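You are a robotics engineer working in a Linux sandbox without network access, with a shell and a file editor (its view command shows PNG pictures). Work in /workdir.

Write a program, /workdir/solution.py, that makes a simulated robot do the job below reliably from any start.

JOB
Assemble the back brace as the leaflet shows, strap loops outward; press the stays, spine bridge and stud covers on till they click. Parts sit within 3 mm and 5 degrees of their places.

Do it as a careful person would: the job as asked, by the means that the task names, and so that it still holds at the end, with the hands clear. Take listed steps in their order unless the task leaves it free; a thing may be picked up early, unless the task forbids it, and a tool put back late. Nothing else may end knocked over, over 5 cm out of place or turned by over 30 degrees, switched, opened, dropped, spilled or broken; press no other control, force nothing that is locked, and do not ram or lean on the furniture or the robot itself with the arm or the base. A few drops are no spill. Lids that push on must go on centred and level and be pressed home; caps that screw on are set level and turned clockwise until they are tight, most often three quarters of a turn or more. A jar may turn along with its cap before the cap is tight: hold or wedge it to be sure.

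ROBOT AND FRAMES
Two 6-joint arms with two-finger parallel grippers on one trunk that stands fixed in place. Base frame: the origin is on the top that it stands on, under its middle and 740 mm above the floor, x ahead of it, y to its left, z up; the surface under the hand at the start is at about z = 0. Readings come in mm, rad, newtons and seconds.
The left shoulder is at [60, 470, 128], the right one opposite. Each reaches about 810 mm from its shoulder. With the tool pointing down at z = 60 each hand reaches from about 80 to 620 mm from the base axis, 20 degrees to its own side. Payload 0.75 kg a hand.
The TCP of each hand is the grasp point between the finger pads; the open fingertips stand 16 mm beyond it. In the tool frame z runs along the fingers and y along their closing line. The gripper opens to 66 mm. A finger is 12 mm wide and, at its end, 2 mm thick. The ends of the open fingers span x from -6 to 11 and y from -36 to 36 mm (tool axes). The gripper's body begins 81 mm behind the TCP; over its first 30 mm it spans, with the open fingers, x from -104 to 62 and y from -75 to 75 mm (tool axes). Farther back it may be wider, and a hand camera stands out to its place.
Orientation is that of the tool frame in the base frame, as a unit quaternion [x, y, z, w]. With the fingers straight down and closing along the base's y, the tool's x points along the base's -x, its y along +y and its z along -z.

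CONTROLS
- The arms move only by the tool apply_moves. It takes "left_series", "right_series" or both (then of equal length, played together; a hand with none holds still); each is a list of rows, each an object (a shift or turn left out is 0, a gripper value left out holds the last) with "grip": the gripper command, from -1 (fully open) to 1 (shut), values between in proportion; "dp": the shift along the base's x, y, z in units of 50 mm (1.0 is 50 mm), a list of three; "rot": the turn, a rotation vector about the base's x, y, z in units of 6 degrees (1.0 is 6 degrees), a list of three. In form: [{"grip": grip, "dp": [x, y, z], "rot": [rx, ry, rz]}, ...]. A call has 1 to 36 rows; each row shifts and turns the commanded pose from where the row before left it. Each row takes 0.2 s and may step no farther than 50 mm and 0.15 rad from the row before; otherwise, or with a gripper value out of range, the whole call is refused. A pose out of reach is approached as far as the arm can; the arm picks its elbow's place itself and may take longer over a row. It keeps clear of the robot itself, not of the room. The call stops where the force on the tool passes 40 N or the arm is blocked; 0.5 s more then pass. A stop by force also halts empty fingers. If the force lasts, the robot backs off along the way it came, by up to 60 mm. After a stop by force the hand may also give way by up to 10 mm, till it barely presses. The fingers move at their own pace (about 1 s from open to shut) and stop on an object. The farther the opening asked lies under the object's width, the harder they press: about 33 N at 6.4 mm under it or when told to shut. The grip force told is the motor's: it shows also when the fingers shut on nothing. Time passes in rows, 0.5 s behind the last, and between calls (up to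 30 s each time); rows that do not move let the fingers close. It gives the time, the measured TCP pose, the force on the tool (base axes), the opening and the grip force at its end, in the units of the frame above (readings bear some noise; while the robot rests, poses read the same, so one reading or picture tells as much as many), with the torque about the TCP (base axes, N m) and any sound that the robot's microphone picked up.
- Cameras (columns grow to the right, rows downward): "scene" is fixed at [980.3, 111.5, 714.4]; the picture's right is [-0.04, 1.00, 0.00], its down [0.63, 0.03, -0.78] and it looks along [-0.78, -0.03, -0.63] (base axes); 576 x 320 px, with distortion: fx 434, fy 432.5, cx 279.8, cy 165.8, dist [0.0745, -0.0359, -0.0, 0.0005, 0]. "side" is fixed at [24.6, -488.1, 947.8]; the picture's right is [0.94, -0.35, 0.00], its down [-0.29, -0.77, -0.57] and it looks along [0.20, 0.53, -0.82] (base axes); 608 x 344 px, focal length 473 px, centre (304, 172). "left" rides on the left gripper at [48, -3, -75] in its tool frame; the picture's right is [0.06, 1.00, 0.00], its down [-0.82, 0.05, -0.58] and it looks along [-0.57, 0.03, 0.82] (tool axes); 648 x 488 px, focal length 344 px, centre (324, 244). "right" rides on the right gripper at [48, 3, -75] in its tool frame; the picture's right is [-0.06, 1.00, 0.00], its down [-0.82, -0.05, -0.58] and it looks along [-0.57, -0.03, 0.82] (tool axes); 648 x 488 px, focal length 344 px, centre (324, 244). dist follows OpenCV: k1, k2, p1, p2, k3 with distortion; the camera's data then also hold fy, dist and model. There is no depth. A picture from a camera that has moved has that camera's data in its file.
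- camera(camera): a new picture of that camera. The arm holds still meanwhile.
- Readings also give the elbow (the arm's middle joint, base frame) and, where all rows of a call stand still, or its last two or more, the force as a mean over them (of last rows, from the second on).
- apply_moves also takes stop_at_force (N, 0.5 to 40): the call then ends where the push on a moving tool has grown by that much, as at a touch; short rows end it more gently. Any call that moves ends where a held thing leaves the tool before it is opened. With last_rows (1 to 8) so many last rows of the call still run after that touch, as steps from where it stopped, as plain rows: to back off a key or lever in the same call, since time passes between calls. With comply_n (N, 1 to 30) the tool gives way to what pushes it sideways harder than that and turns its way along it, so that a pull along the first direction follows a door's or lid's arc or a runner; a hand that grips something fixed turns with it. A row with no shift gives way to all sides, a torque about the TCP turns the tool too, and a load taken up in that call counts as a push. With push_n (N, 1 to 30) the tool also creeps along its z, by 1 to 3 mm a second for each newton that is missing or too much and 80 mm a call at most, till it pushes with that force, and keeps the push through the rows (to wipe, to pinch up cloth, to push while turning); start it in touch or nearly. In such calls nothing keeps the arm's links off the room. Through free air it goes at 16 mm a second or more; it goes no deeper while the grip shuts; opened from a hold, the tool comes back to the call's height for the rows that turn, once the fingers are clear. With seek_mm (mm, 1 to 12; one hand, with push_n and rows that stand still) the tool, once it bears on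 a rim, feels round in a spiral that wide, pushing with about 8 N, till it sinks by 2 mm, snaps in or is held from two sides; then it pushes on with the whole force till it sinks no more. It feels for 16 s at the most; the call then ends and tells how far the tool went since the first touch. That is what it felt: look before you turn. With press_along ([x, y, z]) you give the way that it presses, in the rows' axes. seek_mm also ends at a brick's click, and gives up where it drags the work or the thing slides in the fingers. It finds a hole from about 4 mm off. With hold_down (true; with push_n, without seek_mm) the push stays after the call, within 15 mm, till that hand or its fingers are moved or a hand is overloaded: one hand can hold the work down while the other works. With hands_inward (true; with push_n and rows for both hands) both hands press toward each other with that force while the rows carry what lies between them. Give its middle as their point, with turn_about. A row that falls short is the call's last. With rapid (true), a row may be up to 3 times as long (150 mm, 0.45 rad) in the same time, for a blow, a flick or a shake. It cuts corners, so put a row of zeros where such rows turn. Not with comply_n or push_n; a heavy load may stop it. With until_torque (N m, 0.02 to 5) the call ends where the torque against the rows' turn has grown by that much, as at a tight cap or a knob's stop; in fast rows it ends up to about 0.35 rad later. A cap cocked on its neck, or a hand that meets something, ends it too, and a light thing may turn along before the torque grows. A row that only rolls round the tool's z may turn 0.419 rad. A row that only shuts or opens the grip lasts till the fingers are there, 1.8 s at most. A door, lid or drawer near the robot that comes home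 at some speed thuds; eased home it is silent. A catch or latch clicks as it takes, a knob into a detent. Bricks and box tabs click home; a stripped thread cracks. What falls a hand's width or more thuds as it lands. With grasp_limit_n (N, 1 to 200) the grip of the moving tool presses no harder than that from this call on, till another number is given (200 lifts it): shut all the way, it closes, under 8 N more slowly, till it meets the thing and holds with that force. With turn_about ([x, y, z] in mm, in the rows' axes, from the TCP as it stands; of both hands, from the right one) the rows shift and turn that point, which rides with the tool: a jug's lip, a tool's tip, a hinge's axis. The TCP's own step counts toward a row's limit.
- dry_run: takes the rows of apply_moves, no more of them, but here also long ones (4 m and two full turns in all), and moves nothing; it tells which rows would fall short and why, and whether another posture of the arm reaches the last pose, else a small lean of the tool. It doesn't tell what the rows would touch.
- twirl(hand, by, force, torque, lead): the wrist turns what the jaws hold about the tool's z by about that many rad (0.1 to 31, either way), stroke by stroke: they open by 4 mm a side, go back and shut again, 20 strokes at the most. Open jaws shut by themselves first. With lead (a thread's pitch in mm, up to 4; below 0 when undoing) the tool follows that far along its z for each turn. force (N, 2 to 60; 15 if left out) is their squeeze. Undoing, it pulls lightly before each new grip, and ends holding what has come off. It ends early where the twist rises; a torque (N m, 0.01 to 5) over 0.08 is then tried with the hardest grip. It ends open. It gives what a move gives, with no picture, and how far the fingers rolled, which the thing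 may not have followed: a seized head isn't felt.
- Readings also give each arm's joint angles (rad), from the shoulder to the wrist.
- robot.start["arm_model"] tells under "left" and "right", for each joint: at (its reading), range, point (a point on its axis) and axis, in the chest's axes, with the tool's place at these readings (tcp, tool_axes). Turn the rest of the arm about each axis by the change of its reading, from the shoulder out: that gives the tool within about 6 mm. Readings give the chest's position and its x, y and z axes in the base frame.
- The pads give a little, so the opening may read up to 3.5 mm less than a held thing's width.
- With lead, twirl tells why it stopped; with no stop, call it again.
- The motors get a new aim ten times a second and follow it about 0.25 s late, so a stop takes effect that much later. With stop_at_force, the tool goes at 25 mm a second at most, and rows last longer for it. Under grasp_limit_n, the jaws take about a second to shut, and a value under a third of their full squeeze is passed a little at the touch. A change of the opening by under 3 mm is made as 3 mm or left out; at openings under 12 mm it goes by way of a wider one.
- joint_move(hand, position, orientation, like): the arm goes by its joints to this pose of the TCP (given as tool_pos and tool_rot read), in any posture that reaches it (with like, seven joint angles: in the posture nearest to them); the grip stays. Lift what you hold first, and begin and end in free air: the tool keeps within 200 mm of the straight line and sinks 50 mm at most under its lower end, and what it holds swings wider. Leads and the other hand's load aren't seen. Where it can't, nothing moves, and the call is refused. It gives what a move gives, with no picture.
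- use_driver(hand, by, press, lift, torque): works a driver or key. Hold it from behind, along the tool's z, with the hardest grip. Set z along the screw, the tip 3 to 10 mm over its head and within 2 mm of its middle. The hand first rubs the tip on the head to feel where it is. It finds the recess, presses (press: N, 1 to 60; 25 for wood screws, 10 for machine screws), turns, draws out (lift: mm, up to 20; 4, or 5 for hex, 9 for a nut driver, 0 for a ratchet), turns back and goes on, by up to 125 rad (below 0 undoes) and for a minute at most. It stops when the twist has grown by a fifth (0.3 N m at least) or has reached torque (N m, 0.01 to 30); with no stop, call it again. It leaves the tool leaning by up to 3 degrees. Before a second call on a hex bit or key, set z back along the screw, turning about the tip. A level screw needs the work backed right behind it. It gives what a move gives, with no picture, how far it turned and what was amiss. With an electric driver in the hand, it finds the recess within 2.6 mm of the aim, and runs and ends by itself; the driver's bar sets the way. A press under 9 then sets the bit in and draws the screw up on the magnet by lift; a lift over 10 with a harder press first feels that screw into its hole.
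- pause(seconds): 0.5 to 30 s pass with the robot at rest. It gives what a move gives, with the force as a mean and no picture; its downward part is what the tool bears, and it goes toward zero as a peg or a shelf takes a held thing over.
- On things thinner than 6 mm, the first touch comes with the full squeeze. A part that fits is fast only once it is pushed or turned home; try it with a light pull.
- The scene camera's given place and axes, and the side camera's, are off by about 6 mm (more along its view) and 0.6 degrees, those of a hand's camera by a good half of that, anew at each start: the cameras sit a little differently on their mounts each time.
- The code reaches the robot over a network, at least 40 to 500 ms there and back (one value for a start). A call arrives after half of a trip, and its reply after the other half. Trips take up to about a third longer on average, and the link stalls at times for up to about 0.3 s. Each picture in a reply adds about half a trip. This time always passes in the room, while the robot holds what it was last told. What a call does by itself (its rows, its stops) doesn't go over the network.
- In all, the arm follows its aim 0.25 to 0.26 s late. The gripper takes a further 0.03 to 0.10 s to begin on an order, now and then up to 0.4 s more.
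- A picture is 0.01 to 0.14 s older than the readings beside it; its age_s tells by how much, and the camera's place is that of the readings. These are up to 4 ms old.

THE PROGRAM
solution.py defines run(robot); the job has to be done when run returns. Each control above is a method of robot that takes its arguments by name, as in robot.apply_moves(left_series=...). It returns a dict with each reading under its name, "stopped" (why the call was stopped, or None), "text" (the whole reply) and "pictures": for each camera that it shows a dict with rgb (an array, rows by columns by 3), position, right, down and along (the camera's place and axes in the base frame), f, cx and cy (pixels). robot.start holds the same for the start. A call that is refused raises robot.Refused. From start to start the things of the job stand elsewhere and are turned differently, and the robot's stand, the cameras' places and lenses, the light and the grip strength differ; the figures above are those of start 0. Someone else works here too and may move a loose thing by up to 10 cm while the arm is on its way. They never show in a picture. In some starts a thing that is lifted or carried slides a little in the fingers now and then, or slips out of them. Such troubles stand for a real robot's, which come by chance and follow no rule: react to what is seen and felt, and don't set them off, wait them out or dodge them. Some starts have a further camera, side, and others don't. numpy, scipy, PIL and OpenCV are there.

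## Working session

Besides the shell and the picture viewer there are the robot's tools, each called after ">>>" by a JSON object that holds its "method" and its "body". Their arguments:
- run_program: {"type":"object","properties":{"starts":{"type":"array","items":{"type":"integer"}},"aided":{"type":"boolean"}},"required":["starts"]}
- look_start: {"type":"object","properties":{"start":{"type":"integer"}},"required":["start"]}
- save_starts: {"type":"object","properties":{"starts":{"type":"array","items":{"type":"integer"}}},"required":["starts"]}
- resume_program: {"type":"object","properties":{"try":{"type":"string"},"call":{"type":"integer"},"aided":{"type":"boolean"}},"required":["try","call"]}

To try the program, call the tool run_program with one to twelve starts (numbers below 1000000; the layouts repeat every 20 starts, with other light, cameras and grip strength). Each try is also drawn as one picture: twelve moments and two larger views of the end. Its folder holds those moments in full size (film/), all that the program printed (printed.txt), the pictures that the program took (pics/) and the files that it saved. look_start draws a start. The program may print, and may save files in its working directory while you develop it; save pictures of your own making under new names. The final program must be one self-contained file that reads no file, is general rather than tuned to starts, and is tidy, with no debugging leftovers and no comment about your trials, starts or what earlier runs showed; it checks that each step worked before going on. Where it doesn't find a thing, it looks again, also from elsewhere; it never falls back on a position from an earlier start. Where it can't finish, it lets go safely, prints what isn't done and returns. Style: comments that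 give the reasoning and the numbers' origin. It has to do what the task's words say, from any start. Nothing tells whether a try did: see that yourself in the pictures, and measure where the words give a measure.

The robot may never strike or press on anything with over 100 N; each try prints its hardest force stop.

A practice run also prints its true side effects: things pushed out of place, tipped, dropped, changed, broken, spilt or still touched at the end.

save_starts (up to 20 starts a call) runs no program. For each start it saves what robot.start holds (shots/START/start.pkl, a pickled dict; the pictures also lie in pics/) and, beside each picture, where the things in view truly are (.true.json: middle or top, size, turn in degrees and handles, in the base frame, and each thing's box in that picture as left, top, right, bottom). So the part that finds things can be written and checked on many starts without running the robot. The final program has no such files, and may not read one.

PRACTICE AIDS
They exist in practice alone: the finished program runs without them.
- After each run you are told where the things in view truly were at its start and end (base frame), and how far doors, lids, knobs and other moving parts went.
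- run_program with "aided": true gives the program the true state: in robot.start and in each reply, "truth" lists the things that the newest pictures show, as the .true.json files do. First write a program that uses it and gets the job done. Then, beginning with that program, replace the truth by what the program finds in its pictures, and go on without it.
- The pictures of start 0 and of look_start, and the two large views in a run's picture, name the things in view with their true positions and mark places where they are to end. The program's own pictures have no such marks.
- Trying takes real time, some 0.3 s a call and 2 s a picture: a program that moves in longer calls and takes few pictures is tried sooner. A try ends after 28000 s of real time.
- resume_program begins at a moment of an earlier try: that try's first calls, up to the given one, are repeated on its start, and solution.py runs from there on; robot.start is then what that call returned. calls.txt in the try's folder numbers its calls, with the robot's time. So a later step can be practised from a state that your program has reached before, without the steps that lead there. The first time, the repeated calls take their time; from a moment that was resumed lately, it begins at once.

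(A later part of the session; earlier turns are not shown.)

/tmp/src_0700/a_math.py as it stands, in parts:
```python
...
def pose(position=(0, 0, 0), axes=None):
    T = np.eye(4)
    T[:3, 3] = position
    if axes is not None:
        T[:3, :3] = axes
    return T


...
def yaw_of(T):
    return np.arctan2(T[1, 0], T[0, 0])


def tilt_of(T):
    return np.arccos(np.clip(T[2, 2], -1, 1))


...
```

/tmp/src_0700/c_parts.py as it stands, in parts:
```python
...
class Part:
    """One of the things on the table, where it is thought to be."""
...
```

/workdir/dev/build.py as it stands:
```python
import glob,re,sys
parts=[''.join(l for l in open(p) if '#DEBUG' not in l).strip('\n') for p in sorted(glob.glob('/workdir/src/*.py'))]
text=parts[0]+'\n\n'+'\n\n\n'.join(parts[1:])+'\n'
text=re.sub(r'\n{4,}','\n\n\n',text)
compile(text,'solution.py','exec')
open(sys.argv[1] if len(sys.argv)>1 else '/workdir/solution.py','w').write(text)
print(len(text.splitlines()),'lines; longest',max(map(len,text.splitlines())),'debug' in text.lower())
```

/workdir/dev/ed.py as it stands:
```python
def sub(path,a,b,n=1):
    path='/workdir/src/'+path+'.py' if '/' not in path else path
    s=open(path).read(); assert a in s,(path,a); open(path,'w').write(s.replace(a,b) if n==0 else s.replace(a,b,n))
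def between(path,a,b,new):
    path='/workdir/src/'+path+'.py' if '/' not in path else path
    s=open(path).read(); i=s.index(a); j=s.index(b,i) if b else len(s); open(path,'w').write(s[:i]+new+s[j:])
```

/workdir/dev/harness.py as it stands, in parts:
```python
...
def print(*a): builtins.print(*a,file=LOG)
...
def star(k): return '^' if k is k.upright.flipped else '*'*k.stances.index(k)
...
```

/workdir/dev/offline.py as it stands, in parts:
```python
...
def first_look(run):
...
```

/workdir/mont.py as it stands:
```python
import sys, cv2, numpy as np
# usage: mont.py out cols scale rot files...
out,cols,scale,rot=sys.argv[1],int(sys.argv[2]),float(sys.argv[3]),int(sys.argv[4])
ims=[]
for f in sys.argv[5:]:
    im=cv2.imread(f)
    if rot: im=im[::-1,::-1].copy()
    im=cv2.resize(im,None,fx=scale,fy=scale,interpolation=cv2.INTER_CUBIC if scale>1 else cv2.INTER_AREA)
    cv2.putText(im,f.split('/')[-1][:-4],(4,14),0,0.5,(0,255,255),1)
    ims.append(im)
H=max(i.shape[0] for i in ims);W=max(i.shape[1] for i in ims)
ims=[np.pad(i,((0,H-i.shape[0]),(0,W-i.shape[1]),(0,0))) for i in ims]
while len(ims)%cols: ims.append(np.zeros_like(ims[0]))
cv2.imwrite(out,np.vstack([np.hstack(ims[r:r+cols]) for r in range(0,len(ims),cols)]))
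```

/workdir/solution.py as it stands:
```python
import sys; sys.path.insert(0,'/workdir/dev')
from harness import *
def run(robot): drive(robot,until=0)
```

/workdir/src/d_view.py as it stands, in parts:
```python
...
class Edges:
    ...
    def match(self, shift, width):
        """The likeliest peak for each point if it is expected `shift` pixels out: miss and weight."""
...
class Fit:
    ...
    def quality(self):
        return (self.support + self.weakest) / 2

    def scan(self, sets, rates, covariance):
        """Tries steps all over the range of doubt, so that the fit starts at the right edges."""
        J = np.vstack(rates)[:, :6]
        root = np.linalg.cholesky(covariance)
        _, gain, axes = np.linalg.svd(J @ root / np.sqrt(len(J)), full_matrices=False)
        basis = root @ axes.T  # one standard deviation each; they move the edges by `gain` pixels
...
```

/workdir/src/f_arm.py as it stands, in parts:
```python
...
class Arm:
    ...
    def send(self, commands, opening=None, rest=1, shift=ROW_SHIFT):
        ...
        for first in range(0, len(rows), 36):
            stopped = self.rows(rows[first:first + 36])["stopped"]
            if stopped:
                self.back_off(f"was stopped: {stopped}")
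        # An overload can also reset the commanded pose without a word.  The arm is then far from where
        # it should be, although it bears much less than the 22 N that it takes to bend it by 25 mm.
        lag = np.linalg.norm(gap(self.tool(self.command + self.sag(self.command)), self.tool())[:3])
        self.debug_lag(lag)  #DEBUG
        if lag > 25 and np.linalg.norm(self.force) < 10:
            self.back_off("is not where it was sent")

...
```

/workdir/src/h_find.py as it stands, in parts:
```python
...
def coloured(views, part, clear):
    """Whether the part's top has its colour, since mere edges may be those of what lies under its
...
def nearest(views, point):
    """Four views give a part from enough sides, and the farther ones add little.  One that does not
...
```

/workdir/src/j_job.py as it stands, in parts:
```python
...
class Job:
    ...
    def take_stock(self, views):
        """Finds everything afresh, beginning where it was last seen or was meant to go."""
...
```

```bash
cd /workdir; cat > /tmp/t7.py <<'EOF'
import glob,re,numpy as np,collections
R=collections.defaultdict(list)
for f in sorted(glob.glob('/workdir/runs/0[234]*/log.txt')):
    run=f.split('/')[-2]
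    if run<'029': continue
    cur=None; L=open(f).read().split('\n')
    for i,l in enumerate(L):
        m=re.match(r'\d+ ([a-z ]+?)([*^]*) \[',l)
        if m: cur=m.group(1)+m.group(2)
        m=re.match(r' +(lying|held|seated) #(\d+) (\d+) ([\d.]+) ([\d.]+)',l)
        if m and cur: R[m.group(1),cur].append(((float(m.group(4))+float(m.group(5)))/2,run,m.group(2),m.group(3),m.group(4),m.group(5),L[i+1][:50]))
for k in sorted(R):
    q=np.array([r[0] for r in R[k]]); print(k,len(q),np.percentile(q,[0,5,10,25,50]).round(2))
for k in R:
    if k[0]=='lying' and 'stay' in k[1]:
        for r in sorted(R[k]):
            if r[0]<0.85: print(k[1],r)
EOF
python /tmp/t7.py | cut -c1-170
```

```text
('held', 'long stay') 67 [0.43 0.49 0.56 0.67 0.82]
('held', 'pulley') 70 [0.35 0.42 0.44 0.54 0.6 ]
('held', 'pulley carrier') 38 [0.36 0.42 0.45 0.49 0.61]
('held', 'pulley cover') 39 [0.42 0.51 0.53 0.54 0.84]
('held', 'short stay') 48 [0.34 0.38 0.43 0.48 0.55]
('held', 'spine bridge') 15 [0.48 0.56 0.6  0.62 0.7 ]
('held', 'stud cover') 74 [0.38 0.5  0.57 0.63 0.75]
('lying', 'long stay') 92 [0.21 0.45 0.59 0.86 1.  ]
('lying', 'long stay*') 11 [0.46 0.57 0.67 0.78 0.86]
('lying', 'long stay^') 6 [0.32 0.49 0.66 1.   1.  ]
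('lying', 'pulley') 99 [0.62 0.69 0.72 0.75 0.8 ]
('lying', 'pulley carrier') 39 [0.35 0.62 0.67 0.76 0.82]
('lying', 'pulley carrier^') 3 [0.58 0.61 0.63 0.7  0.81]
('lying', 'pulley cover') 44 [0.54 0.62 0.88 1.   1.  ]
('lying', 'pulley cover^') 1 [0.84 0.84 0.84 0.84 0.84]
('lying', 'pulley*') 2 [0.65 0.65 0.65 0.65 0.66]
('lying', 'short stay') 72 [0.25 0.37 0.64 0.87 0.99]
('lying', 'short stay*') 4 [0.73 0.75 0.77 0.82 0.88]
('lying', 'short stay^') 6 [1. 1. 1. 1. 1.]
('lying', 'spine bridge') 18 [0.81 0.84 0.95 1.   1.  ]
('lying', 'spine bridge^') 1 [1. 1. 1. 1. 1.]
('lying', 'stud cover') 70 [0.64 0.77 0.8  0.87 0.92]
('lying', 'stud cover*') 10 [0.44 0.61 0.78 0.83 0.89]
('lying', 'stud cover**') 4 [0.58 0.59 0.59 0.61 0.64]
('seated', 'long stay') 47 [0.5 1.  1.  1.  1. ]
('seated', 'long stay^') 3 [0.97 0.97 0.98 0.98 1.  ]
('seated', 'pulley') 66 [0.67 0.7  0.73 0.77 0.84]
('seated', 'pulley carrier') 25 [0.19 0.31 0.7  0.76 0.9 ]
('seated', 'pulley cover') 25 [0.48 0.64 0.78 1.   1.  ]
('seated', 'short stay') 53 [0.48 0.97 0.99 1.   1.  ]
('seated', 'spine bridge') 13 [1. 1. 1. 1. 1.]
('seated', 'stud cover') 46 [0.4  0.66 0.7  0.79 0.88]
long stay (0.21, '038_start52', '50', '181', '0.41', '0.01', 'Step 2: the long stay is no longer where it was.')
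long stay (0.305, '031_start15', '89', '85', '0.61', '0.0', 'Step 2: the long stay is no longer where it was.')
long stay (0.375, '039_start43', '180', '100', '0.72', '0.03', 'Step 2: the long stay is no longer where it was.')
long stay (0.42, '031_start15', '200', '64', '0.69', '0.15', 'Step 2: the long stay is no longer where it was.')
long stay (0.435, '038_start56', '111', '195', '0.74', '0.13', 'Step 2: the long stay is no longer where it was.')
long stay (0.47000000000000003, '038_start43', '82', '184', '0.92', '0.02', 'Step 2: the long stay is no longer where it was.')
long stay (0.475, '038_start56', '80', '194', '0.73', '0.22', 'Step 2: the long stay is no longer where it was.')
long stay (0.5700000000000001, '031_start16', '45', '177', '0.92', '0.22', 'Step 1: the long stay is no longer where it was.')
long stay (0.59, '031_start13', '79', '63', '0.89', '0.29', '   down @250 z 15.8 F [-0. -1.  2.] w 26.3 [-0.3  ')
long stay (0.59, '039_start43', '59', '212', '0.87', '0.31', 'Step 2: the long stay lies otherwise than it seeme')
long stay (0.605, '038_start56', '122', '161', '0.76', '0.45', 'Step 2: the long stay lies otherwise than it seeme')
long stay (0.665, '039_start56', '82', '155', '0.8', '0.53', '   down @300 z 22.3 F [ 2. -1.  3.] w 26.0 [-0.2 -')
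long stay (0.6799999999999999, '031_start13', '35', '99', '0.95', '0.41', '   down @106 z 15.3 F [ 0. -0.  2.] w 26.0 [-0.2 -')
long stay (0.71, '038_start56', '35', '162', '0.85', '0.57', '   down @107 z 20.5 F [ 1. -1.  2.] w 26.0 [0.2 0.')
long stay (0.745, '030_start9', '80', '152', '0.86', '0.63', '   down @514 z 23.0 F [ 1. -0.  2.] w 25.9 [ 0.1  ')
long stay (0.78, '034_start17', '27', '149', '0.89', '0.67', '   down @120 z 22.9 F [ 0. -1.  3.] w 25.8 [-0.3  ')
long stay (0.8049999999999999, '031_start13', '68', '96', '0.96', '0.65', '   down @214 z 16.8 F [ 1. -0.  2.] w 25.5 [-0.2 -')
long stay (0.81, '038_start56', '24', '168', '0.9', '0.72', '   down @66 z 20.9 F [-2.  0.  1.] w 26.0 [0.6 0.3')
long stay (0.83, '031_start13', '57', '63', '0.94', '0.72', '   down @178 z 15.0 F [1. 0. 2.] w 26.3 [ 0.3 -0.5')
long stay (0.835, '029_start11', '27', '160', '0.92', '0.75', '   down @122 z 20.4 F [0. 0. 2.] w 26.0 [ 0.5 -0.6')
long stay (0.8400000000000001, '030_start9', '24', '182', '0.92', '0.76', '   down @66 z 20.8 F [0. 1. 2.] w 25.9 [-1.4  0.1 ')
long stay (0.845, '029_start11', '24', '170', '0.92', '0.77', '   down @66 z 20.2 F [-1.  0.  1.] w 26.0 [-0.1  0')
short stay (0.25, '031_start16', '168', '179', '0.49', '0.01', 'Step 4: the short stay is no longer where it was.')
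short stay (0.255, '031_start16', '157', '145', '0.5', '0.01', 'Step 4: the short stay is no longer where it was.')
short stay (0.255, '031_start16', '179', '166', '0.5', '0.01', 'Step 4: the short stay is no longer where it was.')
short stay (0.34500000000000003, '039_start52', '193', '64', '0.67', '0.02', 'Step 4: the short stay is no longer where it was.')
short stay (0.395, '039_start52', '83', '183', '0.78', '0.01', 'Step 3: the short stay is no longer where it was.')
short stay (0.5549999999999999, '031_start16', '190', '142', '0.86', '0.25', 'Step 4: the short stay is no longer where it was.')
short stay (0.62, '039_start56', '124', '153', '0.95', '0.29', '   down @588 z 24.8 F [1. 2. 2.] w 26.0 [ 0.8 -0.1')
short stay (0.625, '039_start52', '160', '144', '0.78', '0.47', '   down @575 z 23.0 F [ 1. -1.  2.] w 25.7 [-0.3 -')
short stay (0.76, '039_start56', '110', '135', '0.87', '0.65', '   down @495 z 21.4 F [-1.  1.  2.] w 26.0 [ 0.2 -')
short stay (0.78, '039_start52', '157', '111', '0.92', '0.64', '   down @522 z 27.9 F [ 0. -0.  1.] w 26.0 [ 0.4  ')
short stay (0.79, '029_start11', '33', '139', '0.88', '0.7', '   down @239 z 21.6 F [ 1. -1.  2.] w 25.9 [0.  0.')
short stay (0.8049999999999999, '031_start16', '135', '78', '0.95', '0.66', '   down @589 z 3.7 F [-1. -2.  1.] w 26.0 [ 0.4  2')
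short stay (0.835, '029_start11', '30', '155', '0.92', '0.75', '   down @182 z 19.2 F [ 1. -1.  2.] w 26.0 [-0.  -')
short stay (0.835, '029_start2', '33', '152', '0.95', '0.72', '   down @223 z 21.0 F [ 1. -1.  2.] w 25.9 [-0.3 -')
short stay (0.835, '031_start16', '146', '67', '0.94', '0.73', '   down @632 z 2.4 F [1. 0. 2.] w 25.4 [-0.8  0.1 ')
long stay* (0.465, '038_start56', '133', '179', '0.78', '0.15', 'Step 2: the long stay is no longer where it was.')
long stay* (0.67, '038_start56', '69', '92', '0.89', '0.45', '   down @244 z 35.6 F [1. 0. 2.] w 20.2 [ 0.8  0.1')
long stay* (0.775, '038_start52', '49', '139', '0.92', '0.63', '   down @204 z 30.9 F [ 0. -1.  2.] w 20.4 [ 0.6 -')
long stay* (0.79, '038_start56', '38', '84', '0.96', '0.62', '   down @163 z 34.4 F [ 1. -1.  2.] w 20.5 [ 0.4  ')
long stay* (0.815, '038_start43', '60', '182', '0.96', '0.67', 'Step 2: the long stay lies otherwise than it seeme')
short stay* (0.73, '039_start52', '146', '144', '0.81', '0.65', 'Step 3: the short stay lies otherwise than it seem')
long stay^ (0.32, '038_start53', '128', '241', '0.59', '0.05', 'Step 2: the long stay is no longer where it was.')
```

```bash
cd /workdir; grep -n "balance" src/*.py | cut -c1-170
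```

```text
src/d_view.py:131:        self.count, self.seen, self.support, self.weakest, self.balance = 0, 0, 0.0, 0.0, -np.inf
src/d_view.py:159:        self.balance = (2 / (1 + miss ** 4) - 1).sum()
src/h_find.py:193:               key=lambda fit: fit.balance)
src/h_find.py:194:    fits = [((best.balance + 0.1 * best.count) * best.quality, kind, best)]
src/h_find.py:205:                fits.append((fit.balance * fit.quality, stance, fit))
src/h_find.py:271:                and coloured(nearest(self.views, part.pose[:3, 3]), part, fit.quality > 0.9 and fit.balance > 150))
src/h_find.py:281:            if (likely or fit.balance > 200) and fit.quality > 0.6 and not letdowns:
src/h_find.py:284:                self.doubtful.append((max(fit.balance, 1) / 2 ** letdowns, kind, fit))
src/h_find.py:298:        kind, fit = max(options, key=lambda option: option[1].balance)
src/h_find.py:304:        return kind, max(fits, key=lambda fit: fit.balance * fit.quality)
src/h_find.py:334:            best = max(options, key=lambda option: (option[1].good, option[1].balance))
```

```bash
cd /workdir/dev && PYTHONPATH=. python - <<'EOF'
from ed import *
sub('d_view','''        return (self.support + self.weakest) / 2
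''','''        return (self.support + self.weakest) / 2

    @property
    def merit(self):
        """For comparing different shapes.  By balance alone a long stay could pass for a short one."""
        return max(self.balance, 1) * self.quality
''')
sub('h_find','fits.append((fit.balance * fit.quality, stance, fit))','fits.append((fit.merit, stance, fit))')
sub('h_find','''            if (likely or fit.balance > 200) and fit.quality > 0.6 and not letdowns:''','''            # A stay of the wrong length that is flush with one end reaches a quality of 0.7.
            if (likely or fit.balance > 200) and fit.quality > (0.75 if kind.tint == WHITE else 0.6) and not letdowns:''')
sub('h_find','(max(fit.balance, 1) / 2 ** letdowns, kind, fit)','(fit.merit / 2 ** letdowns, kind, fit)')
sub('h_find','key=lambda fit: fit.balance * fit.quality)','key=lambda fit: fit.merit)')
sub('h_find','(option[1].good, option[1].balance))','(option[1].good, option[1].merit))')
sub('d_view','By balance alone a long stay could pass for a short one.','By balance alone a short stay could pass for a long one.')
EOF
cd /workdir; for r in 104 103 110 101 106; do python dev/offline.py 041_start$r | cut -c1-600; done
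```

```text
    short stay [ 30. 232.] 4.53 207 1.0 1.0 206 [ 25. 234.  16.] 0 0
    long stay [ 44. 232.] 1.96 247 0.83 0.44 161 [ 42. 234.  16.] 0 0
    long stay [ 26. 366.] 4.17 263 0.96 0.9 240 [ 24. 366.  16.] 0 0
    short stay [ 28. 318.] 4.11 136 0.99 1.0 132 [ 24. 322.  17.] 0 0
    long stay [ 44. 318.] 1.92 181 0.87 0.34 134 [ 41. 322.  17.] 0 0
    long stay [ 26. 276.] 3.91 342 0.99 1.0 321 [ 25. 277.  16.] 0 0
   stock 19 of 19 [('pley', -266, -59, 0, 0), ('pley', -222, -206, 0, 0), ('pley', -232, -286, 0, 0), ('pley', -235, -118, 0, 0), ('sver', -156, 226, 9, 0), ('sver', -132, 135, 9, 0), ('sver', -172, 275, 9, 0), ('sver', -233, 335, 0, 0), ('sdge', -155, 0, 17, 0), ('pley', -129, -297, 9, 0), ('stay', 25, 234, 16, 0), ('pley', -110, -182, 9, 0), ('ltay', 24, 366, 16, 0), ('stay', 24, 322, 17, 0), ('pver', 45, -252, 12, 3), ('ltay', 25, 277, 16, 0), ('pier', 25, 175, 16, 0), ('pver', 125, -326, 10, 8), ('pier', 25, -175, 16, 0)]
    long stay [ 26. 274.] 4.01 138 1.0 1.0 138 [ 24. 278.  17.] 0 0
    long stay [ 26. 362.] 3.27 142 0.98 0.96 127 [ 24. 366.  17.] 0 0
    short stay [ 26. 320.] 2.99 113 0.99 1.0 109 [ 25. 322.  17.] 0 0
    short stay [ 32. 232.] 2.46 163 0.99 1.0 158 [ 25. 234.  17.] 0 0
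   stock 18 of 19 [('pley', -271, -181, 0, 0), ('pley', -238, -69, 0, 0), ('pley', -239, -284, -1, 0), ('pley', -260, 15, 0, 0), ('sver', -239, 258, 0, 0), ('sdge', -155, 0, 16, 0), ('sver', -142, 289, 9, 0), ('sver', -86, 256, 9, 0), ('sver**', -229, 179, 0, 0), ('pley', -200, -238, 5, 33), ('ltay', 24, 278, 17, 0), ('pver', 78, -290, 8, 1), ('ltay', 24, 366, 17, 0), ('pley', -97, -291, 9, 0), ('stay', 25, 322, 17, 0), ('stay', 25, 234, 17, 0), ('pier', 25, 175, 17, 0), ('pver', -15, -374, 9, 0)]
    long stay [ 26. 276.] 4.06 168 1.0 1.0 167 [ 23. 278.  18.] 0 0
    short stay [ 28. 232.] 4.02 133 0.99 1.0 129 [ 24. 234.  17.] 0 0
    long stay [ 44. 230.] 2.08 155 0.88 0.61 111 [ 38. 234.  17.] 0 0
    long stay [ 26. 366.] 3.25 135 0.99 1.0 129 [ 23. 366.  18.] 0 0
    short stay [ 26. 320.] 3.11 182 0.98 0.84 165 [ 24. 322.  18.] 0 1
   stock 19 of 19 [('pley', -235, -94, 0, 0), ('pley', -150, -91, 9, 0), ('sver', -95, 253, 9, 0), ('sver', -237, 290, 0, 0), ('sver', -110, 337, 9, 0), ('sdge', -155, 0, 16, 0), ('sver', -230, 159, 0, 0), ('pley', -192, -148, 9, 0), ('pley', -132, -296, 9, 0), ('pley', -200, -237, 5, 33), ('ltay', 23, 278, 18, 0), ('stay', 24, 234, 17, 0), ('pver', -6, -265, 9, 0), ('ltay', 23, 366, 18, 0), ('pver', 25, -346, 17, 0), ('stay', 24, 322, 18, 1), ('pier', 25, 175, 16, 1), ('pley', -224, -53, 0, 0), ('pier', 25, -175, 16, 0)]
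    short stay [ 28. 232.] 4.32 202 1.0 1.0 197 [ 25. 233.  17.] 0 0
    long stay [ 44. 230.] 2.09 242 0.81 0.39 150 [ 43. 233.  17.] 0 0
    long stay [ 26. 364.] 3.69 159 0.99 1.0 156 [ 24. 366.  18.] 0 0
    short stay [ 26. 318.] 3.68 195 1.0 1.0 193 [ 24. 322.  18.] 0 0
    long stay [ 44. 318.] 1.91 157 0.83 0.44 103 [ 27. 322.  18.] 0 3
    long stay [ 26. 276.] 3.58 287 1.0 1.0 285 [ 25. 277.  17.] 0 0
   stock 19 of 19 [('pley', -316, -79, 0, 0), ('sver', -161, 329, 9, 0), ('pley', -213, -72, 0, 0), ('sver', -330, 200, 0, 0), ('pley', -211, -191, 0, 0), ('sdge', -155, 0, 16, 0), ('sver', -271, 141, 0, 0), ('pley', -186, -133, 9, 0), ('pley', -187, -294, 9, 0), ('sver', -232, 140, -1, 0), ('stay', 25, 233, 17, 0), ('pver', 55, -354, 9, 0), ('ltay', 24, 366, 18, 0), ('stay', 24, 322, 18, 0), ('ltay', 25, 277, 17, 0), ('pver', 25, -271, 16, 0), ('pley', -222, 60, 0, 0), ('pier', 25, 175, 16, 0), ('pier', 25, -175, 16, 0)]
    short stay [ 28. 232.] 4.34 210 1.0 1.0 207 [ 25. 233.  17.] 0 0
    long stay [ 44. 230.] 2.05 233 0.87 0.45 169 [ 42. 233.  17.] 0 0
    long stay [ 26. 276.] 4.17 322 0.99 0.93 313 [ 25. 277.  17.] 0 0
    long stay [ 26. 364.] 3.78 282 0.99 0.98 274 [ 25. 366.  17.] 0 0
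    short stay [ 26. 318.] 3.71 175 0.99 1.0 162 [ 24. 322.  17.] 0 0
   stock 19 of 19 [('pley', -220, -63, -1, 0), ('pley', -232, -213, 0, 0), ('pley', -232, -131, -1, 0), ('sver', -147, 136, 9, 0), ('sver', -119, 367, 9, 0), ('pley', -157, -205, 9, 0), ('sver', -151, 289, 9, 0), ('sver', -101, 277, 9, 0), ('sdge', -155, 0, 16, 0), ('pley', -191, -275, 9, 0), ('stay', 25, 233, 17, 0), ('ltay', 25, 277, 17, 0), ('ltay', 25, 366, 17, 0), ('stay', 24, 322, 17, 0), ('pver', 25, -270, 16, 0), ('pley', -98, -157, 9, 0), ('pver', 25, -345, 16, 0), ('pier', 25, 175, 16, 0), ('pier', 25, -175, 16, 0)]
```

```bash
cd /workdir; cd dev && PYTHONPATH=. python - <<'EOF'
from ed import *
sub('h_find','''reaches a quality of 0.7.
            if (likely or fit.balance > 200) and fit.quality > (0.75 if''','''reaches a quality of 0.75.
            if (likely or fit.balance > 200) and fit.quality > (0.8 if''')
EOF
cd /workdir; ls runs/041_start103/pics | grep png | sort -n | tail -45 | tr '\n' ' '; grep -n joint_move runs/041_start103/calls.txt
```

```text
748_right.png 750_right.png 752_right.png 754_right.png 756_right.png 759_left.png 761_left.png 763_left.png 765_left.png 767_left.png 771_right.png 784_right.png 800_left.png 813_left.png 832_left.png 837_right.png 861_right.png 866_right.png 878_right.png 901_right.png 905_left.png 917_left.png 933_left.png 958_left.png 970_left.png 986_left.png 1008_left.png 1020_left.png 1037_left.png 1059_left.png 1061_left.png 1063_left.png 1065_left.png 1067_left.png 1070_right.png 1072_right.png 1074_right.png 1076_right.png 1078_right.png 1082_left.png 1106_left.png 1133_left.png 1158_left.png 1171_left.png 1187_left.png 1:1 1.1 s joint_move
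2:2 2.5 s joint_move
644:644 1266.8 s joint_move
684:684 1349.8 s joint_move
988:988 1911.7 s joint_move
```

```bash
cd /workdir; sed -n 965,992p runs/041_start103/calls.txt | tr '\n' ';'; cd runs/041_start103/pics;  python /workdir/mont.py /tmp/v.png 4 0.55 0 1008_left.png 1020_left.png 1037_left.png 1059_left.png 1061_left.png 1082_left.png 1106_left.png 1133_left.png; for f in 1008 1020 1037 1082 1106 1133; do cut -c1-140 ${f}_left.json; echo; done
```

```text
965 1874.5 s apply_moves;966 1876.3 s apply_moves;967 1877.9 s apply_moves;968 1879.5 s apply_moves;969 1881.0 s apply_moves;970 1882.8 s apply_moves;971 1884.5 s apply_moves;972 1885.1 s camera;973 1887.3 s apply_moves;974 1888.5 s apply_moves;975 1889.8 s apply_moves;976 1891.8 s apply_moves;977 1893.6 s apply_moves;978 1895.2 s apply_moves;979 1897.0 s apply_moves;980 1898.9 s apply_moves;981 1900.6 s apply_moves;982 1902.0 s apply_moves;983 1903.4 s apply_moves;984 1905.0 s apply_moves;985 1906.8 s apply_moves;986 1908.8 s apply_moves;987 1910.5 s apply_moves;988 1911.7 s joint_move;989 1913.2 s apply_moves;990 1914.6 s apply_moves;991 1917.4 s apply_moves;992 1920.3 s apply_moves;{"position": [229.9, 422.5, 141.8], "right": [0.6978, 0.7163, -0.0011], "down": [0.4364, -0.424, 0.7936], "along": [0.5679, -0.5542, -0.6085

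{"position": [391.4, 63.5, 141.7], "right": [0.6932, 0.7206, 0.0159], "down": [0.4323, -0.4333, 0.7907], "along": [0.5767, -0.5413, -0.6119]

{"position": [391.7, 64.9, 136.1], "right": [0.6963, 0.7175, 0.0196], "down": [0.4326, -0.4413, 0.7862], "along": [0.5727, -0.539, -0.6176],

{"position": [379.7, 75.1, 135.9], "right": [0.7019, 0.7122, 0.0109], "down": [0.3474, -0.3555, 0.8678], "along": [0.6218, -0.6053, -0.4969]

{"position": [182.5, 229.8, 169.0], "right": [0.862, 0.5059, 0.0316], "down": [0.5066, -0.862, -0.0198], "along": [0.0172, 0.033, -0.9993], 

{"position": [279.4, 217.5, 171.7], "right": [0.9996, 0.0167, 0.0224], "down": [0.0174, -0.9994, -0.0297], "along": [0.0219, 0.0301, -0.9993
```

View /tmp/v.png

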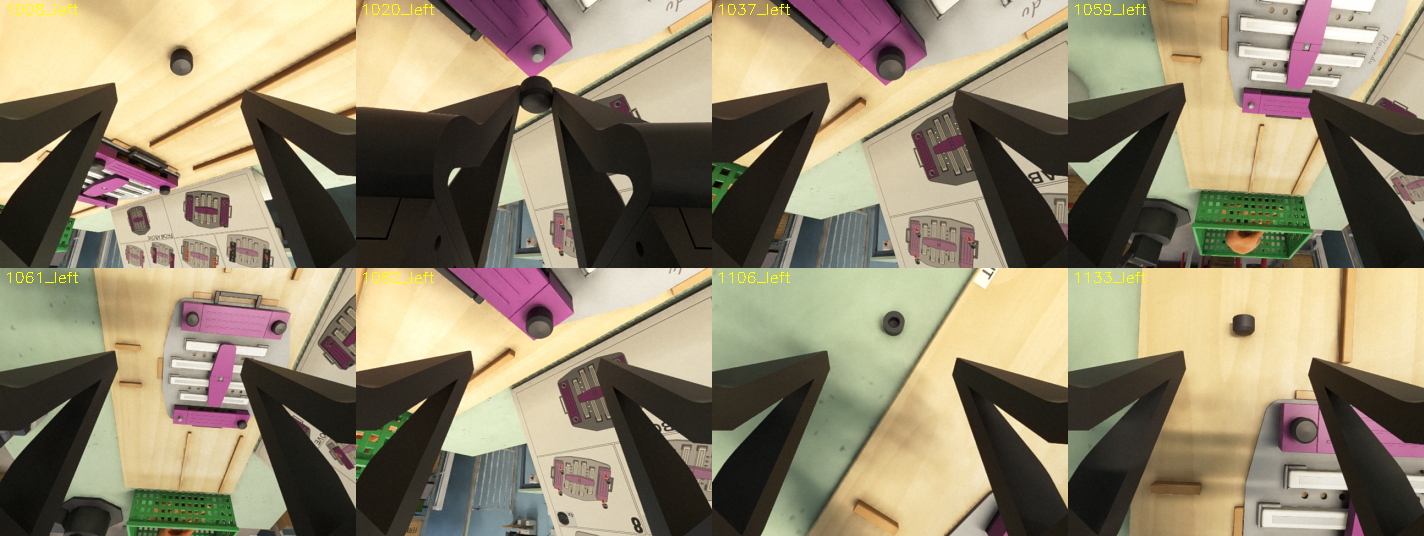

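```bash
cd /workdir/dev && PYTHONPATH=. python - <<'EOF'
from ed import *
sub('f_arm','if lag > 25 and np.linalg.norm(self.force) < 10:','if lag > 25 and np.linalg.norm(self.force) < 10 and not self.astray:')
EOF
cd /workdir; cat > /tmp/t8.py <<'EOF'
import sys; sys.path.insert(0,'/workdir/dev')
from offline import *
job,vs=first_look('041_start103')
core.self_debug=lambda k,p,s,f,S: k.upright is CARRIER and print('   ',k.name+star(k),p[:2],round(float(s),2),f.count,round(f.support,2),round(f.weakest,2),round(f.balance),f.pose[:3,3].round(),round(yaw_of(f.pose)/DEG),round(tilt_of(f.pose)/DEG), coloured(nearest(S.views,p),Part(k,f.pose),False))
job.take_stock(vs)
EOF
python /tmp/t8.py | cut -c1-150 | head -12
```

```text
    pulley carrier [-248.  190.] 0.65 425 0.12 0.03 -335 [-252.  189.    5.] 180 4 True
    pulley carrier [ 26. 176.] 2.1 507 0.86 0.82 324 [ 25. 175.  17.] 180 0 True
    pulley carrier [ -66. -220.] 2.09 1046 0.68 0.2 305 [ -66. -219.   14.] 164 4 True
    pulley carrier [-262.   80.] 1.11 514 0.14 0.04 -377 [-269.   79.   -0.] 180 0 True
    pulley carrier [-246.  -24.] 1.05 724 0.15 0.06 -527 [-248.  -27.    5.] 4 4 False
    pulley carrier [ -96. -212.] 1.04 1056 0.41 0.04 -230 [ -96. -211.   12.] 164 4 True
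    pulley carrier [-76. -36.] 0.97 939 0.26 0.09 -499 [-81. -33.  31.] 91 28 False
    pulley carrier [-76.  20.] 0.97 830 0.23 0.14 -483 [-80.  22.  19.] 87 0 False
    pulley carrier [ -36. -228.] 0.81 1014 0.43 0.13 -217 [ -37. -227.   16.] 165 1 True
    pulley carrier [-210.   24.] 0.78 748 0.42 0.02 -160 [-210.   23.    5.] -91 15 False
    pulley carrier [-208. -318.] 0.77 577 0.42 0.02 -99 [-210. -318.    5.] -90 15 False
    pulley carrier [-262.  188.] 0.76 398 0.16 0.01 -270 [-266.  188.    5.] 0 4 True
```

```bash
cd /workdir; python dev/build.py; cp solution.py dev/solution_v3.py
```

```text
2302 lines; longest 120 False
```

>>> {"method": "run_program", "body": {"starts": [124,100,102,105,107,108,109]}}

```text
start 124: the program ran to its end; ended at 2140 s after 1124 calls; force stops 0; side effects: none; picture: runs/044_start124/film.png
truly, at the start (base frame, mm): pulley carrier middle [405.0, -228.0, 24.0], turned -90.0 degrees; lace pulley middle [114.0, -104.0, 4.0], turned -58.0 degrees; lace pulley middle [270.0, -227.0, 13.0], turned -70.0 degrees; lace pulley middle [251.0, -342.0, 13.0], turned -47.0 degrees; pulley cover middle [425.0, -296.0, 20.0], turned 96.0 degrees; pulley carrier middle [405.0, 122.0, 24.0], turned -90.0 degrees; lace pulley middle [145.0, -163.0, 4.0], turned 121.0 degrees; lace pulley middle [149.0, -331.0, 4.0], turned -116.0 degrees; lace pulley middle [158.0, -251.0, 4.0], turned 166.0 degrees; pulley cover middle [506.0, -371.0, 17.0], turned 98.0 degrees; short stay middle [405.0, 276.0, 21.0], turned -90.0 degrees; long stay middle [405.0, 320.0, 21.0], turned -90.0 degrees; long stay middle [405.0, 232.0, 21.0], turned -90.0 degrees; short stay middle [405.0, 188.0, 21.0], turned -90.0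 degrees; stud cover middle [248.0, 90.0, 15.0], turned 31.0 degrees; stud cover middle [148.0, 289.0, 6.0], turned -34.0 degrees
truly, at the end (base frame, mm): pulley carrier middle [382.0, -142.0, 20.0], turned -90.0 degrees; lace pulley middle [413.0, 46.0, 22.0], turned -12.0 degrees; lace pulley middle [351.0, 46.0, 22.0], turned -72.0 degrees; lace pulley middle [350.0, -134.0, 22.0], turned -47.0 degrees; pulley cover middle [381.0, 46.0, 25.0], turned 90.0 degrees; pulley carrier middle [381.0, 54.0, 20.0], turned 90.0 degrees; lace pulley middle [381.0, 46.0, 22.0], turned 60.0 degrees; lace pulley middle [381.0, -134.0, 22.0], turned -133.0 degrees; lace pulley middle [412.0, -134.0, 22.0], turned 136.0 degrees; pulley cover middle [381.0, -134.0, 25.0], turned 90.0 degrees; short stay middle [381.0, 4.0, 17.0], turned -90.0 degrees; long stay middle [381.0, -28.0, 17.0], turned -89.0 degrees; long stay middle [381.0, -60.0, 17.0], turned -90.0 degrees; short stay middle [382.0, -92.0, 17.0], turned 90.0 degrees; stud cover middle [322.0, -135.0, 38.0], turned 9.0 degrees; stud cover middle [441.0, 46.0, 38.0], turned -93.0 degrees
Trouble in step 18: the fingers met something on the way down to the stud cover.
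The brace is assembled.

start 100: the program ran to its end; ended at 1562 s after 980 calls; force stops 0; side effects: none; picture: runs/044_start100/film.png
truly, at the start (base frame, mm): pulley carrier middle [405.0, -128.0, 24.0], turned -90.0 degrees; lace pulley middle [171.0, 56.0, 4.0], turned 90.0 degrees; lace pulley middle [262.0, -242.0, 13.0], turned -96.0 degrees; lace pulley middle [116.0, -140.0, 4.0], turned -172.0 degrees; pulley cover middle [405.0, -215.0, 24.0], turned -90.0 degrees; pulley carrier middle [405.0, 222.0, 24.0], turned -90.0 degrees; lace pulley middle [190.0, -180.0, 13.0], turned 22.0 degrees; lace pulley middle [207.0, -47.0, 13.0], turned 158.0 degrees; lace pulley middle [123.0, -76.0, 4.0], turned -83.0 degrees; pulley cover middle [287.0, -298.0, 20.0], turned -103.0 degrees; short stay middle [405.0, 376.0, 21.0], turned -90.0 degrees; long stay middle [405.0, 420.0, 21.0], turned -90.0 degrees; long stay middle [405.0, 332.0, 21.0], turned -90.0 degrees; short stay middle [405.0, 288.0, 21.0], turned -90.0 degrees; stud cover middle [153.0, 215.0, 6.0], turned 79.0 degrees; stud cover middle [291.0, 339.0, 15.0], turned -84.0 degrees
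truly, at the end (base frame, mm): pulley carrier middle [381.0, -43.0, 20.0], turned -90.0 degrees; lace pulley middle [412.0, 145.0, 22.0], turned 108.0 degrees; lace pulley middle [350.0, -35.0, 22.0], turned -110.0 degrees; lace pulley middle [412.0, -35.0, 22.0], turned 174.0 degrees; pulley cover middle [381.0, 145.0, 25.0], turned 90.0 degrees; pulley carrier middle [381.0, 153.0, 20.0], turned 90.0 degrees; lace pulley middle [381.0, -35.0, 22.0], turned 6.0 degrees; lace pulley middle [382.0, 145.0, 22.0], turned -175.0 degrees; lace pulley middle [350.0, 145.0, 22.0], turned -23.0 degrees; pulley cover middle [380.0, -35.0, 25.0], turned -90.0 degrees; short stay middle [381.0, 103.0, 17.0], turned -90.0 degrees; long stay middle [381.0, 71.0, 17.0], turned -90.0 degrees; long stay middle [381.0, 39.0, 17.0], turned -90.0 degrees; short stay middle [381.0, 7.0, 17.0], turned -90.0 degrees; stud cover middle [321.0, -35.0, 38.0], turned 124.0 degrees; stud cover middle [441.0, 145.0, 38.0], turned -99.0 degrees
Trouble in step 8: the pulley is not between the fingers.
The brace is assembled.

start 102: the program ran to its end; ended at 1690 s after 1021 calls; force stops 0; side effects: none; picture: runs/044_start102/film.png
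truly, at the start (base frame, mm): pulley carrier middle [405.0, -128.0, 24.0], turned -90.0 degrees; lace pulley middle [150.0, -113.0, 4.0], turned -44.0 degrees; lace pulley middle [150.0, -230.0, 4.0], turned 155.0 degrees; lace pulley middle [238.0, -31.0, 13.0], turned -169.0 degrees; pulley cover middle [405.0, -215.0, 24.0], turned -90.0 degrees; pulley carrier middle [405.0, 222.0, 24.0], turned -90.0 degrees; lace pulley middle [169.0, -190.0, 4.0], turned 111.0 degrees; lace pulley middle [146.0, -3.0, 4.0], turned 22.0 degrees; lace pulley middle [121.0, -64.0, 4.0], turned -47.0 degrees; pulley cover middle [405.0, -290.0, 24.0], turned -90.0 degrees; short stay middle [405.0, 376.0, 21.0], turned -90.0 degrees; long stay middle [405.0, 420.0, 21.0], turned -90.0 degrees; long stay middle [405.0, 332.0, 21.0], turned -90.0 degrees; short stay middle [405.0, 288.0, 21.0], turned -90.0 degrees; stud cover middle [282.0, 298.0, 15.0], turned -56.0 degrees; stud cover middle [176.0, 275.0, 6.0], turned -73.0 degrees
truly, at the end (base frame, mm): pulley carrier middle [381.0, -44.0, 20.0], turned -90.0 degrees; lace pulley middle [411.0, -36.0, 22.0], turned -74.0 degrees; lace pulley middle [349.0, -36.0, 22.0], turned 111.0 degrees; lace pulley middle [382.0, 143.0, 22.0], turned -137.0 degrees; pulley cover middle [382.0, 144.0, 25.0], turned 90.0 degrees; pulley carrier middle [382.0, 152.0, 20.0], turned 90.0 degrees; lace pulley middle [381.0, -36.0, 22.0], turned 135.0 degrees; lace pulley middle [412.0, 144.0, 22.0], turned 66.0 degrees; lace pulley middle [351.0, 144.0, 22.0], turned 14.0 degrees; pulley cover middle [381.0, -36.0, 25.0], turned -90.0 degrees; short stay middle [381.0, 102.0, 17.0], turned -90.0 degrees; long stay middle [381.0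, 70.0, 17.0], turned -90.0 degrees; long stay middle [381.0, 38.0, 17.0], turned -90.0 degrees; short stay middle [381.0, 6.0, 17.0], turned -90.0 degrees; stud cover middle [321.0, 144.0, 38.0], turned -70.0 degrees; stud cover middle [441.0, -36.0, 38.0], turned -142.0 degrees
Trouble in step 18: the right arm is not where it was sent.
The brace is assembled.

start 105: the program ran to its end; ended at 1541 s after 950 calls; force stops 0; side effects: none; picture: runs/044_start105/film.png
truly, at the start (base frame, mm): pulley carrier middle [326.0, -71.0, 23.0], turned -97.0 degrees; lace pulley middle [201.0, -14.0, 13.0], turned 119.0 degrees; lace pulley middle [91.0, 43.0, 4.0], turned 105.0 degrees; lace pulley middle [201.0, -94.0, 13.0], turned 160.0 degrees; pulley cover middle [449.0, -144.0, 16.0], turned -88.0 degrees; pulley carrier middle [405.0, 272.0, 24.0], turned -90.0 degrees; lace pulley middle [154.0, -175.0, 4.0], turned 104.0 degrees; lace pulley middle [77.0, 122.0, 4.0], turned 178.0 degrees; lace pulley middle [76.0, 2.0, 4.0], turned -15.0 degrees; pulley cover middle [353.0, -220.0, 16.0], turned 79.0 degrees; short stay middle [405.0, 426.0, 21.0], turned -90.0 degrees; long stay middle [405.0, 470.0, 21.0], turned -90.0 degrees; long stay middle [405.0, 382.0, 21.0], turned -90.0 degrees; short stay middle [405.0, 338.0, 21.0], turned -90.0 degrees; stud cover middle [294.0, 489.0, 15.0], turned -40.0 degrees; stud cover middle [256.0, 406.0, 15.0], turned 77.0 degrees
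truly, at the end (base frame, mm): pulley carrier middle [380.0, 8.0, 20.0], turned -90.0 degrees; lace pulley middle [411.0, 16.0, 22.0], turned 147.0 degrees; lace pulley middle [380.0, 195.0, 22.0], turned 90.0 degrees; lace pulley middle [380.0, 16.0, 22.0], turned -170.0 degrees; pulley cover middle [380.0, 195.0, 25.0], turned 90.0 degrees; pulley carrier middle [380.0, 203.0, 20.0], turned 90.0 degrees; lace pulley middle [349.0, 16.0, 22.0], turned 73.0 degrees; lace pulley middle [411.0, 195.0, 22.0], turned -119.0 degrees; lace pulley middle [349.0, 195.0, 22.0], turned 0.0 degrees; pulley cover middle [379.0, 16.0, 25.0], turned 90.0 degrees; short stay middle [380.0, 153.0, 17.0], turned -90.0 degrees; long stay middle [380.0, 121.0, 17.0], turned -90.0 degrees; long stay middle [380.0, 89.0, 17.0], turned -90.0 degrees; short stay middle [380.0, 57.0, 17.0], turned -90.0 degrees; stud cover middle [440.0, 195.0, 38.0], turned -72.0 degrees; stud cover middle [439.0, 15.0, 38.0], turned -29.0 degrees
Trouble in step 14: the pulley cover does not sit at its place.
The brace is assembled.

start 107: the program ran to its end; ended at 2149 s after 1380 calls; force stops 0; side effects: none; picture: runs/044_start107/film.png
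truly, at the start (base frame, mm): pulley carrier middle [391.0, -184.0, 24.0], turned -100.0 degrees; lace pulley middle [145.0, 42.0, 4.0], turned 142.0 degrees; lace pulley middle [189.0, -110.0, 13.0], turned -91.0 degrees; lace pulley middle [97.0, -42.0, 4.0], turned 175.0 degrees; pulley cover middle [405.0, -265.0, 24.0], turned -90.0 degrees; pulley carrier middle [405.0, 172.0, 24.0], turned -90.0 degrees; lace pulley middle [157.0, -182.0, 4.0], turned -41.0 degrees; lace pulley middle [148.0, -45.0, 4.0], turned -64.0 degrees; lace pulley middle [146.0, -279.0, 4.0], turned -109.0 degrees; pulley cover middle [482.0, -333.0, 13.0], turned -103.0 degrees; short stay middle [405.0, 326.0, 21.0], turned -90.0 degrees; long stay middle [405.0, 370.0, 21.0], turned -90.0 degrees; long stay middle [405.0, 282.0, 21.0], turned -90.0 degrees; short stay middle [405.0, 238.0, 21.0], turned -90.0 degrees; stud cover middle [269.0, 290.0, 15.0], turned -83.0 degrees; stud cover middle [262.0, 244.0, 15.0], turned -99.0 degrees
truly, at the end (base frame, mm): pulley carrier middle [381.0, -94.0, 20.0], turned -90.0 degrees; lace pulley middle [412.0, 94.0, 22.0], turned -172.0 degrees; lace pulley middle [412.0, -85.0, 22.0], turned -121.0 degrees; lace pulley middle [380.0, 94.0, 22.0], turned -140.0 degrees; pulley cover middle [380.0, 94.0, 25.0], turned 90.0 degrees; pulley carrier middle [380.0, 102.0, 20.0], turned 90.0 degrees; lace pulley middle [381.0, -86.0, 22.0], turned -85.0 degrees; lace pulley middle [350.0, 94.0, 22.0], turned -20.0 degrees; lace pulley middle [350.0, -86.0, 22.0], turned -139.0 degrees; pulley cover middle [380.0, -86.0, 25.0], turned -90.0 degrees; short stay middle [380.0, 52.0, 17.0], turned -90.0 degrees; long stay middle [380.0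, 20.0, 17.0], turned -90.0 degrees; long stay middle [380.0, -12.0, 17.0], turned -90.0 degrees; short stay middle [380.0, -44.0, 17.0], turned -90.0 degrees; stud cover middle [320.0, 94.0, 38.0], turned -97.0 degrees; stud cover middle [440.0, -86.0, 38.0], turned -159.0 degrees
Trouble in step 2: the long stay did not click.
Trouble in step 5: the left arm is not where it was sent.
Trouble in step 5: the left arm is not where it was sent.
Trouble in step 5: the spine bridge does not sit at its place.
Trouble in step 5: the spine bridge does not sit at its place.
Trouble in step 5: the spine bridge does not sit at its place.
Trouble in step 5: the spine bridge does not sit at its place.
Trouble in step 5: the spine bridge does not sit at its place.
Trouble in step 5: the spine bridge does not sit at its place.
Trouble in step 5: the spine bridge does not sit at its place.
The brace is assembled.

start 108: the program ran to its end; ended at 2037 s after 1058 calls; force stops 0; side effects: none; picture: runs/044_start108/film.png
truly, at the start (base frame, mm): pulley carrier middle [405.0, -128.0, 24.0], turned -90.0 degrees; lace pulley middle [221.0, -227.0, 13.0], turned 121.0 degrees; lace pulley middle [150.0, -22.0, 4.0], turned 154.0 degrees; lace pulley middle [166.0, 21.0, 4.0], turned -87.0 degrees; pulley cover middle [358.0, -212.0, 16.0], turned -70.0 degrees; pulley carrier middle [405.0, 222.0, 24.0], turned -90.0 degrees; lace pulley middle [117.0, 91.0, 4.0], turned 178.0 degrees; lace pulley middle [230.0, -98.0, 13.0], turned 38.0 degrees; lace pulley middle [189.0, -181.0, 13.0], turned -23.0 degrees; pulley cover middle [481.0, -249.0, 21.0], turned 11.0 degrees; short stay middle [405.0, 376.0, 21.0], turned -90.0 degrees; long stay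 middle [405.0, 420.0, 21.0], turned -90.0 degrees; long stay middle [405.0, 332.0, 21.0], turned -90.0 degrees; short stay middle [405.0, 288.0, 21.0], turned -90.0 degrees; stud cover middle [188.0, 281.0, 15.0], turned -122.0 degrees; stud cover middle [273.0, 435.0, 15.0], turned 86.0 degrees
truly, at the end (base frame, mm): pulley carrier middle [381.0, -43.0, 20.0], turned -90.0 degrees; lace pulley middle [350.0, -34.0, 22.0], turned 90.0 degrees; lace pulley middle [349.0, 145.0, 22.0], turned -164.0 degrees; lace pulley middle [380.0, 145.0, 22.0], turned -103.0 degrees; pulley cover middle [382.0, 145.0, 25.0], turned 90.0 degrees; pulley carrier middle [381.0, 153.0, 20.0], turned 90.0 degrees; lace pulley middle [412.0, 145.0, 22.0], turned -137.0 degrees; lace pulley middle [411.0, -35.0, 22.0], turned 23.0 degrees; lace pulley middle [381.0, -35.0, 22.0], turned -40.0 degrees; pulley cover middle [380.0, -35.0, 25.0], turned 90.0 degrees; short stay middle [381.0, 103.0, 17.0], turned -90.0 degrees; long stay middle [381.0, 71.0, 17.0], turned -90.0 degrees; long stay middle [381.0, 39.0, 17.0], turned -90.0 degrees; short stay middle [381.0, 7.0, 17.0], turned -90.0 degrees; stud cover middle [321.0, 145.0, 38.0], turned -106.0 degrees; stud cover middle [441.0, 144.0, 38.0], turned 54.0 degrees
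Trouble in step 4: the left arm is not where it was sent.
Trouble in step 6: the left arm was stopped: stopped in row 5 (left hand): the held thing left the tool; the commanded pose is now the measured one.
Trouble in step 14: the right arm was stopped: stopped in row 5 (right hand): the held thing left the tool; the commanded pose is now the measured one.
The brace is assembled.

start 109: the program ran to its end; ended at 2732 s after 1690 calls; force stops 0; side effects: none; picture: runs/044_start109/film.png
truly, at the start (base frame, mm): pulley carrier middle [367.0, -219.0, 23.0], turned 84.0 degrees; lace pulley middle [143.0, -129.0, 4.0], turned -14.0 degrees; lace pulley middle [211.0, -159.0, 13.0], turned -27.0 degrees; lace pulley middle [84.0, -77.0, 4.0], turned -124.0 degrees; pulley cover middle [350.0, -300.0, 16.0], turned 99.0 degrees; pulley carrier middle [405.0, 122.0, 24.0], turned -90.0 degrees; lace pulley middle [192.0, -222.0, 13.0], turned -170.0 degrees; lace pulley middle [79.0, -189.0, 4.0], turned -179.0 degrees; lace pulley middle [260.0, -215.0, 13.0], turned 126.0 degrees; pulley cover middle [405.0, -390.0, 24.0], turned -90.0 degrees; short stay middle [405.0, 276.0, 21.0], turned -90.0 degrees; long stay middle [405.0, 320.0, 21.0], turned -90.0 degrees; long stay middle [405.0, 232.0, 21.0], turned -90.0 degrees; short stay middle [405.0, 188.0, 21.0], turned -90.0 degrees; stud cover middle [247.0, 240.0, 15.0], turned 53.0 degrees; stud cover middle [253.0, 337.0, 15.0], turned -30.0 degrees
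truly, at the end (base frame, mm): pulley carrier middle [382.0, -143.0, 20.0], turned -90.0 degrees; lace pulley middle [382.0, 46.0, 22.0], turned 33.0 degrees; lace pulley middle [351.0, 46.0, 22.0], turned -42.0 degrees; lace pulley middle [413.0, 46.0, 22.0], turned -2.0 degrees; pulley cover middle [381.0, 45.0, 25.0], turned -90.0 degrees; pulley carrier middle [382.0, 54.0, 20.0], turned 90.0 degrees; lace pulley middle [351.0, -135.0, 22.0], turned 162.0 degrees; lace pulley middle [413.0, -135.0, 22.0], turned 120.0 degrees; pulley cover middle [382.0, -134.0, 25.0], turned -90.0 degrees; short stay middle [381.0, 3.0, 17.0], turned -90.0 degrees; long stay middle [381.0, -29.0, 17.0], turned -90.0 degrees; long stay middle [381.0, -61.0, 17.0], turned -90.0 degrees; short stay middle [381.0, -93.0, 17.0], turned 90.0 degrees; stud cover middle [135.0, -9.0, 6.0], turned 23.0 degrees; stud cover middle [441.0, 45.0, 38.0], turned 15.0 degrees; stud cover middle [441.0, -135.0, 38.0], turned -144.0 degrees
Trouble in step 3: the left arm is not where it was sent.
Trouble in step 6: the pulley carrier lies otherwise than it seemed to.
Trouble in step 6: the pulley carrier lies otherwise than it seemed to.
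Trouble in step 18: the fingers met something on the way down to the stud cover.
Trouble in step 18: the fingers met something on the way down to the stud cover.
Trouble in step 19: the fingers met something on the way down to the stud cover.
Trouble in step 19: the fingers met something on the way down to the stud cover.
Trouble in step 19: the fingers met something on the way down to the stud cover.
Trouble in step 19: the fingers met something on the way down to the stud cover.
Trouble in step 19: the fingers met something on the way down to the stud cover.
Trouble in step 19: the fingers met something on the way down to the stud cover.
Trouble in step 19: the fingers met something on the way down to the stud cover.
Trouble in step 19: the fingers met something on the way down to the stud cover.
Trouble in step 19: the fingers met something on the way down to the stud cover.
Trouble in step 19: the fingers met something on the way down to the stud cover.
Trouble in step 19: the fingers met something on the way down to the stud cover.
Trouble in step 19: the fingers met something on the way down to the stud cover.
Giving up: step 19 failed 12 times.
Not fitted: stud cover (step 19).
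```

```bash
cd /workdir
cd runs/044_start109/pics; ls | grep png | sort -n | tail -190 | awk -F_ '{d=$1-p; p=$1; if(d>4) printf "[%s] ",$0; else printf "."}'; echo; grep -c . ../calls.txt
```

```text
[709_left.png] .[723_left.png] [740_left.png] .[762_right.png] [778_right.png] .[792_right.png] [808_right.png] .[835_right.png] [848_right.png] [864_right.png] .[879_right.png] [895_right.png] ...........[943_right.png] [952_right.png] [975_right.png] .[990_right.png] [1001_right.png] [1024_right.png] .[1040_left.png] [1056_left.png] [1081_left.png] [1093_left.png] [1109_left.png] [1132_left.png] [1145_left.png] [1161_right.png] [1181_right.png] ..........[1220_right.png] ..........[1264_right.png] [1276_right.png] [1297_right.png] [1315_right.png] ..........[1354_right.png] ..........[1394_right.png] ..........[1435_right.png] ..........[1477_right.png] ..........[1516_right.png] ..........[1558_right.png] ..........[1600_right.png] ..........[1640_right.png] ..........[1683_right.png] ..........[1723_right.png] ..........
1690
```

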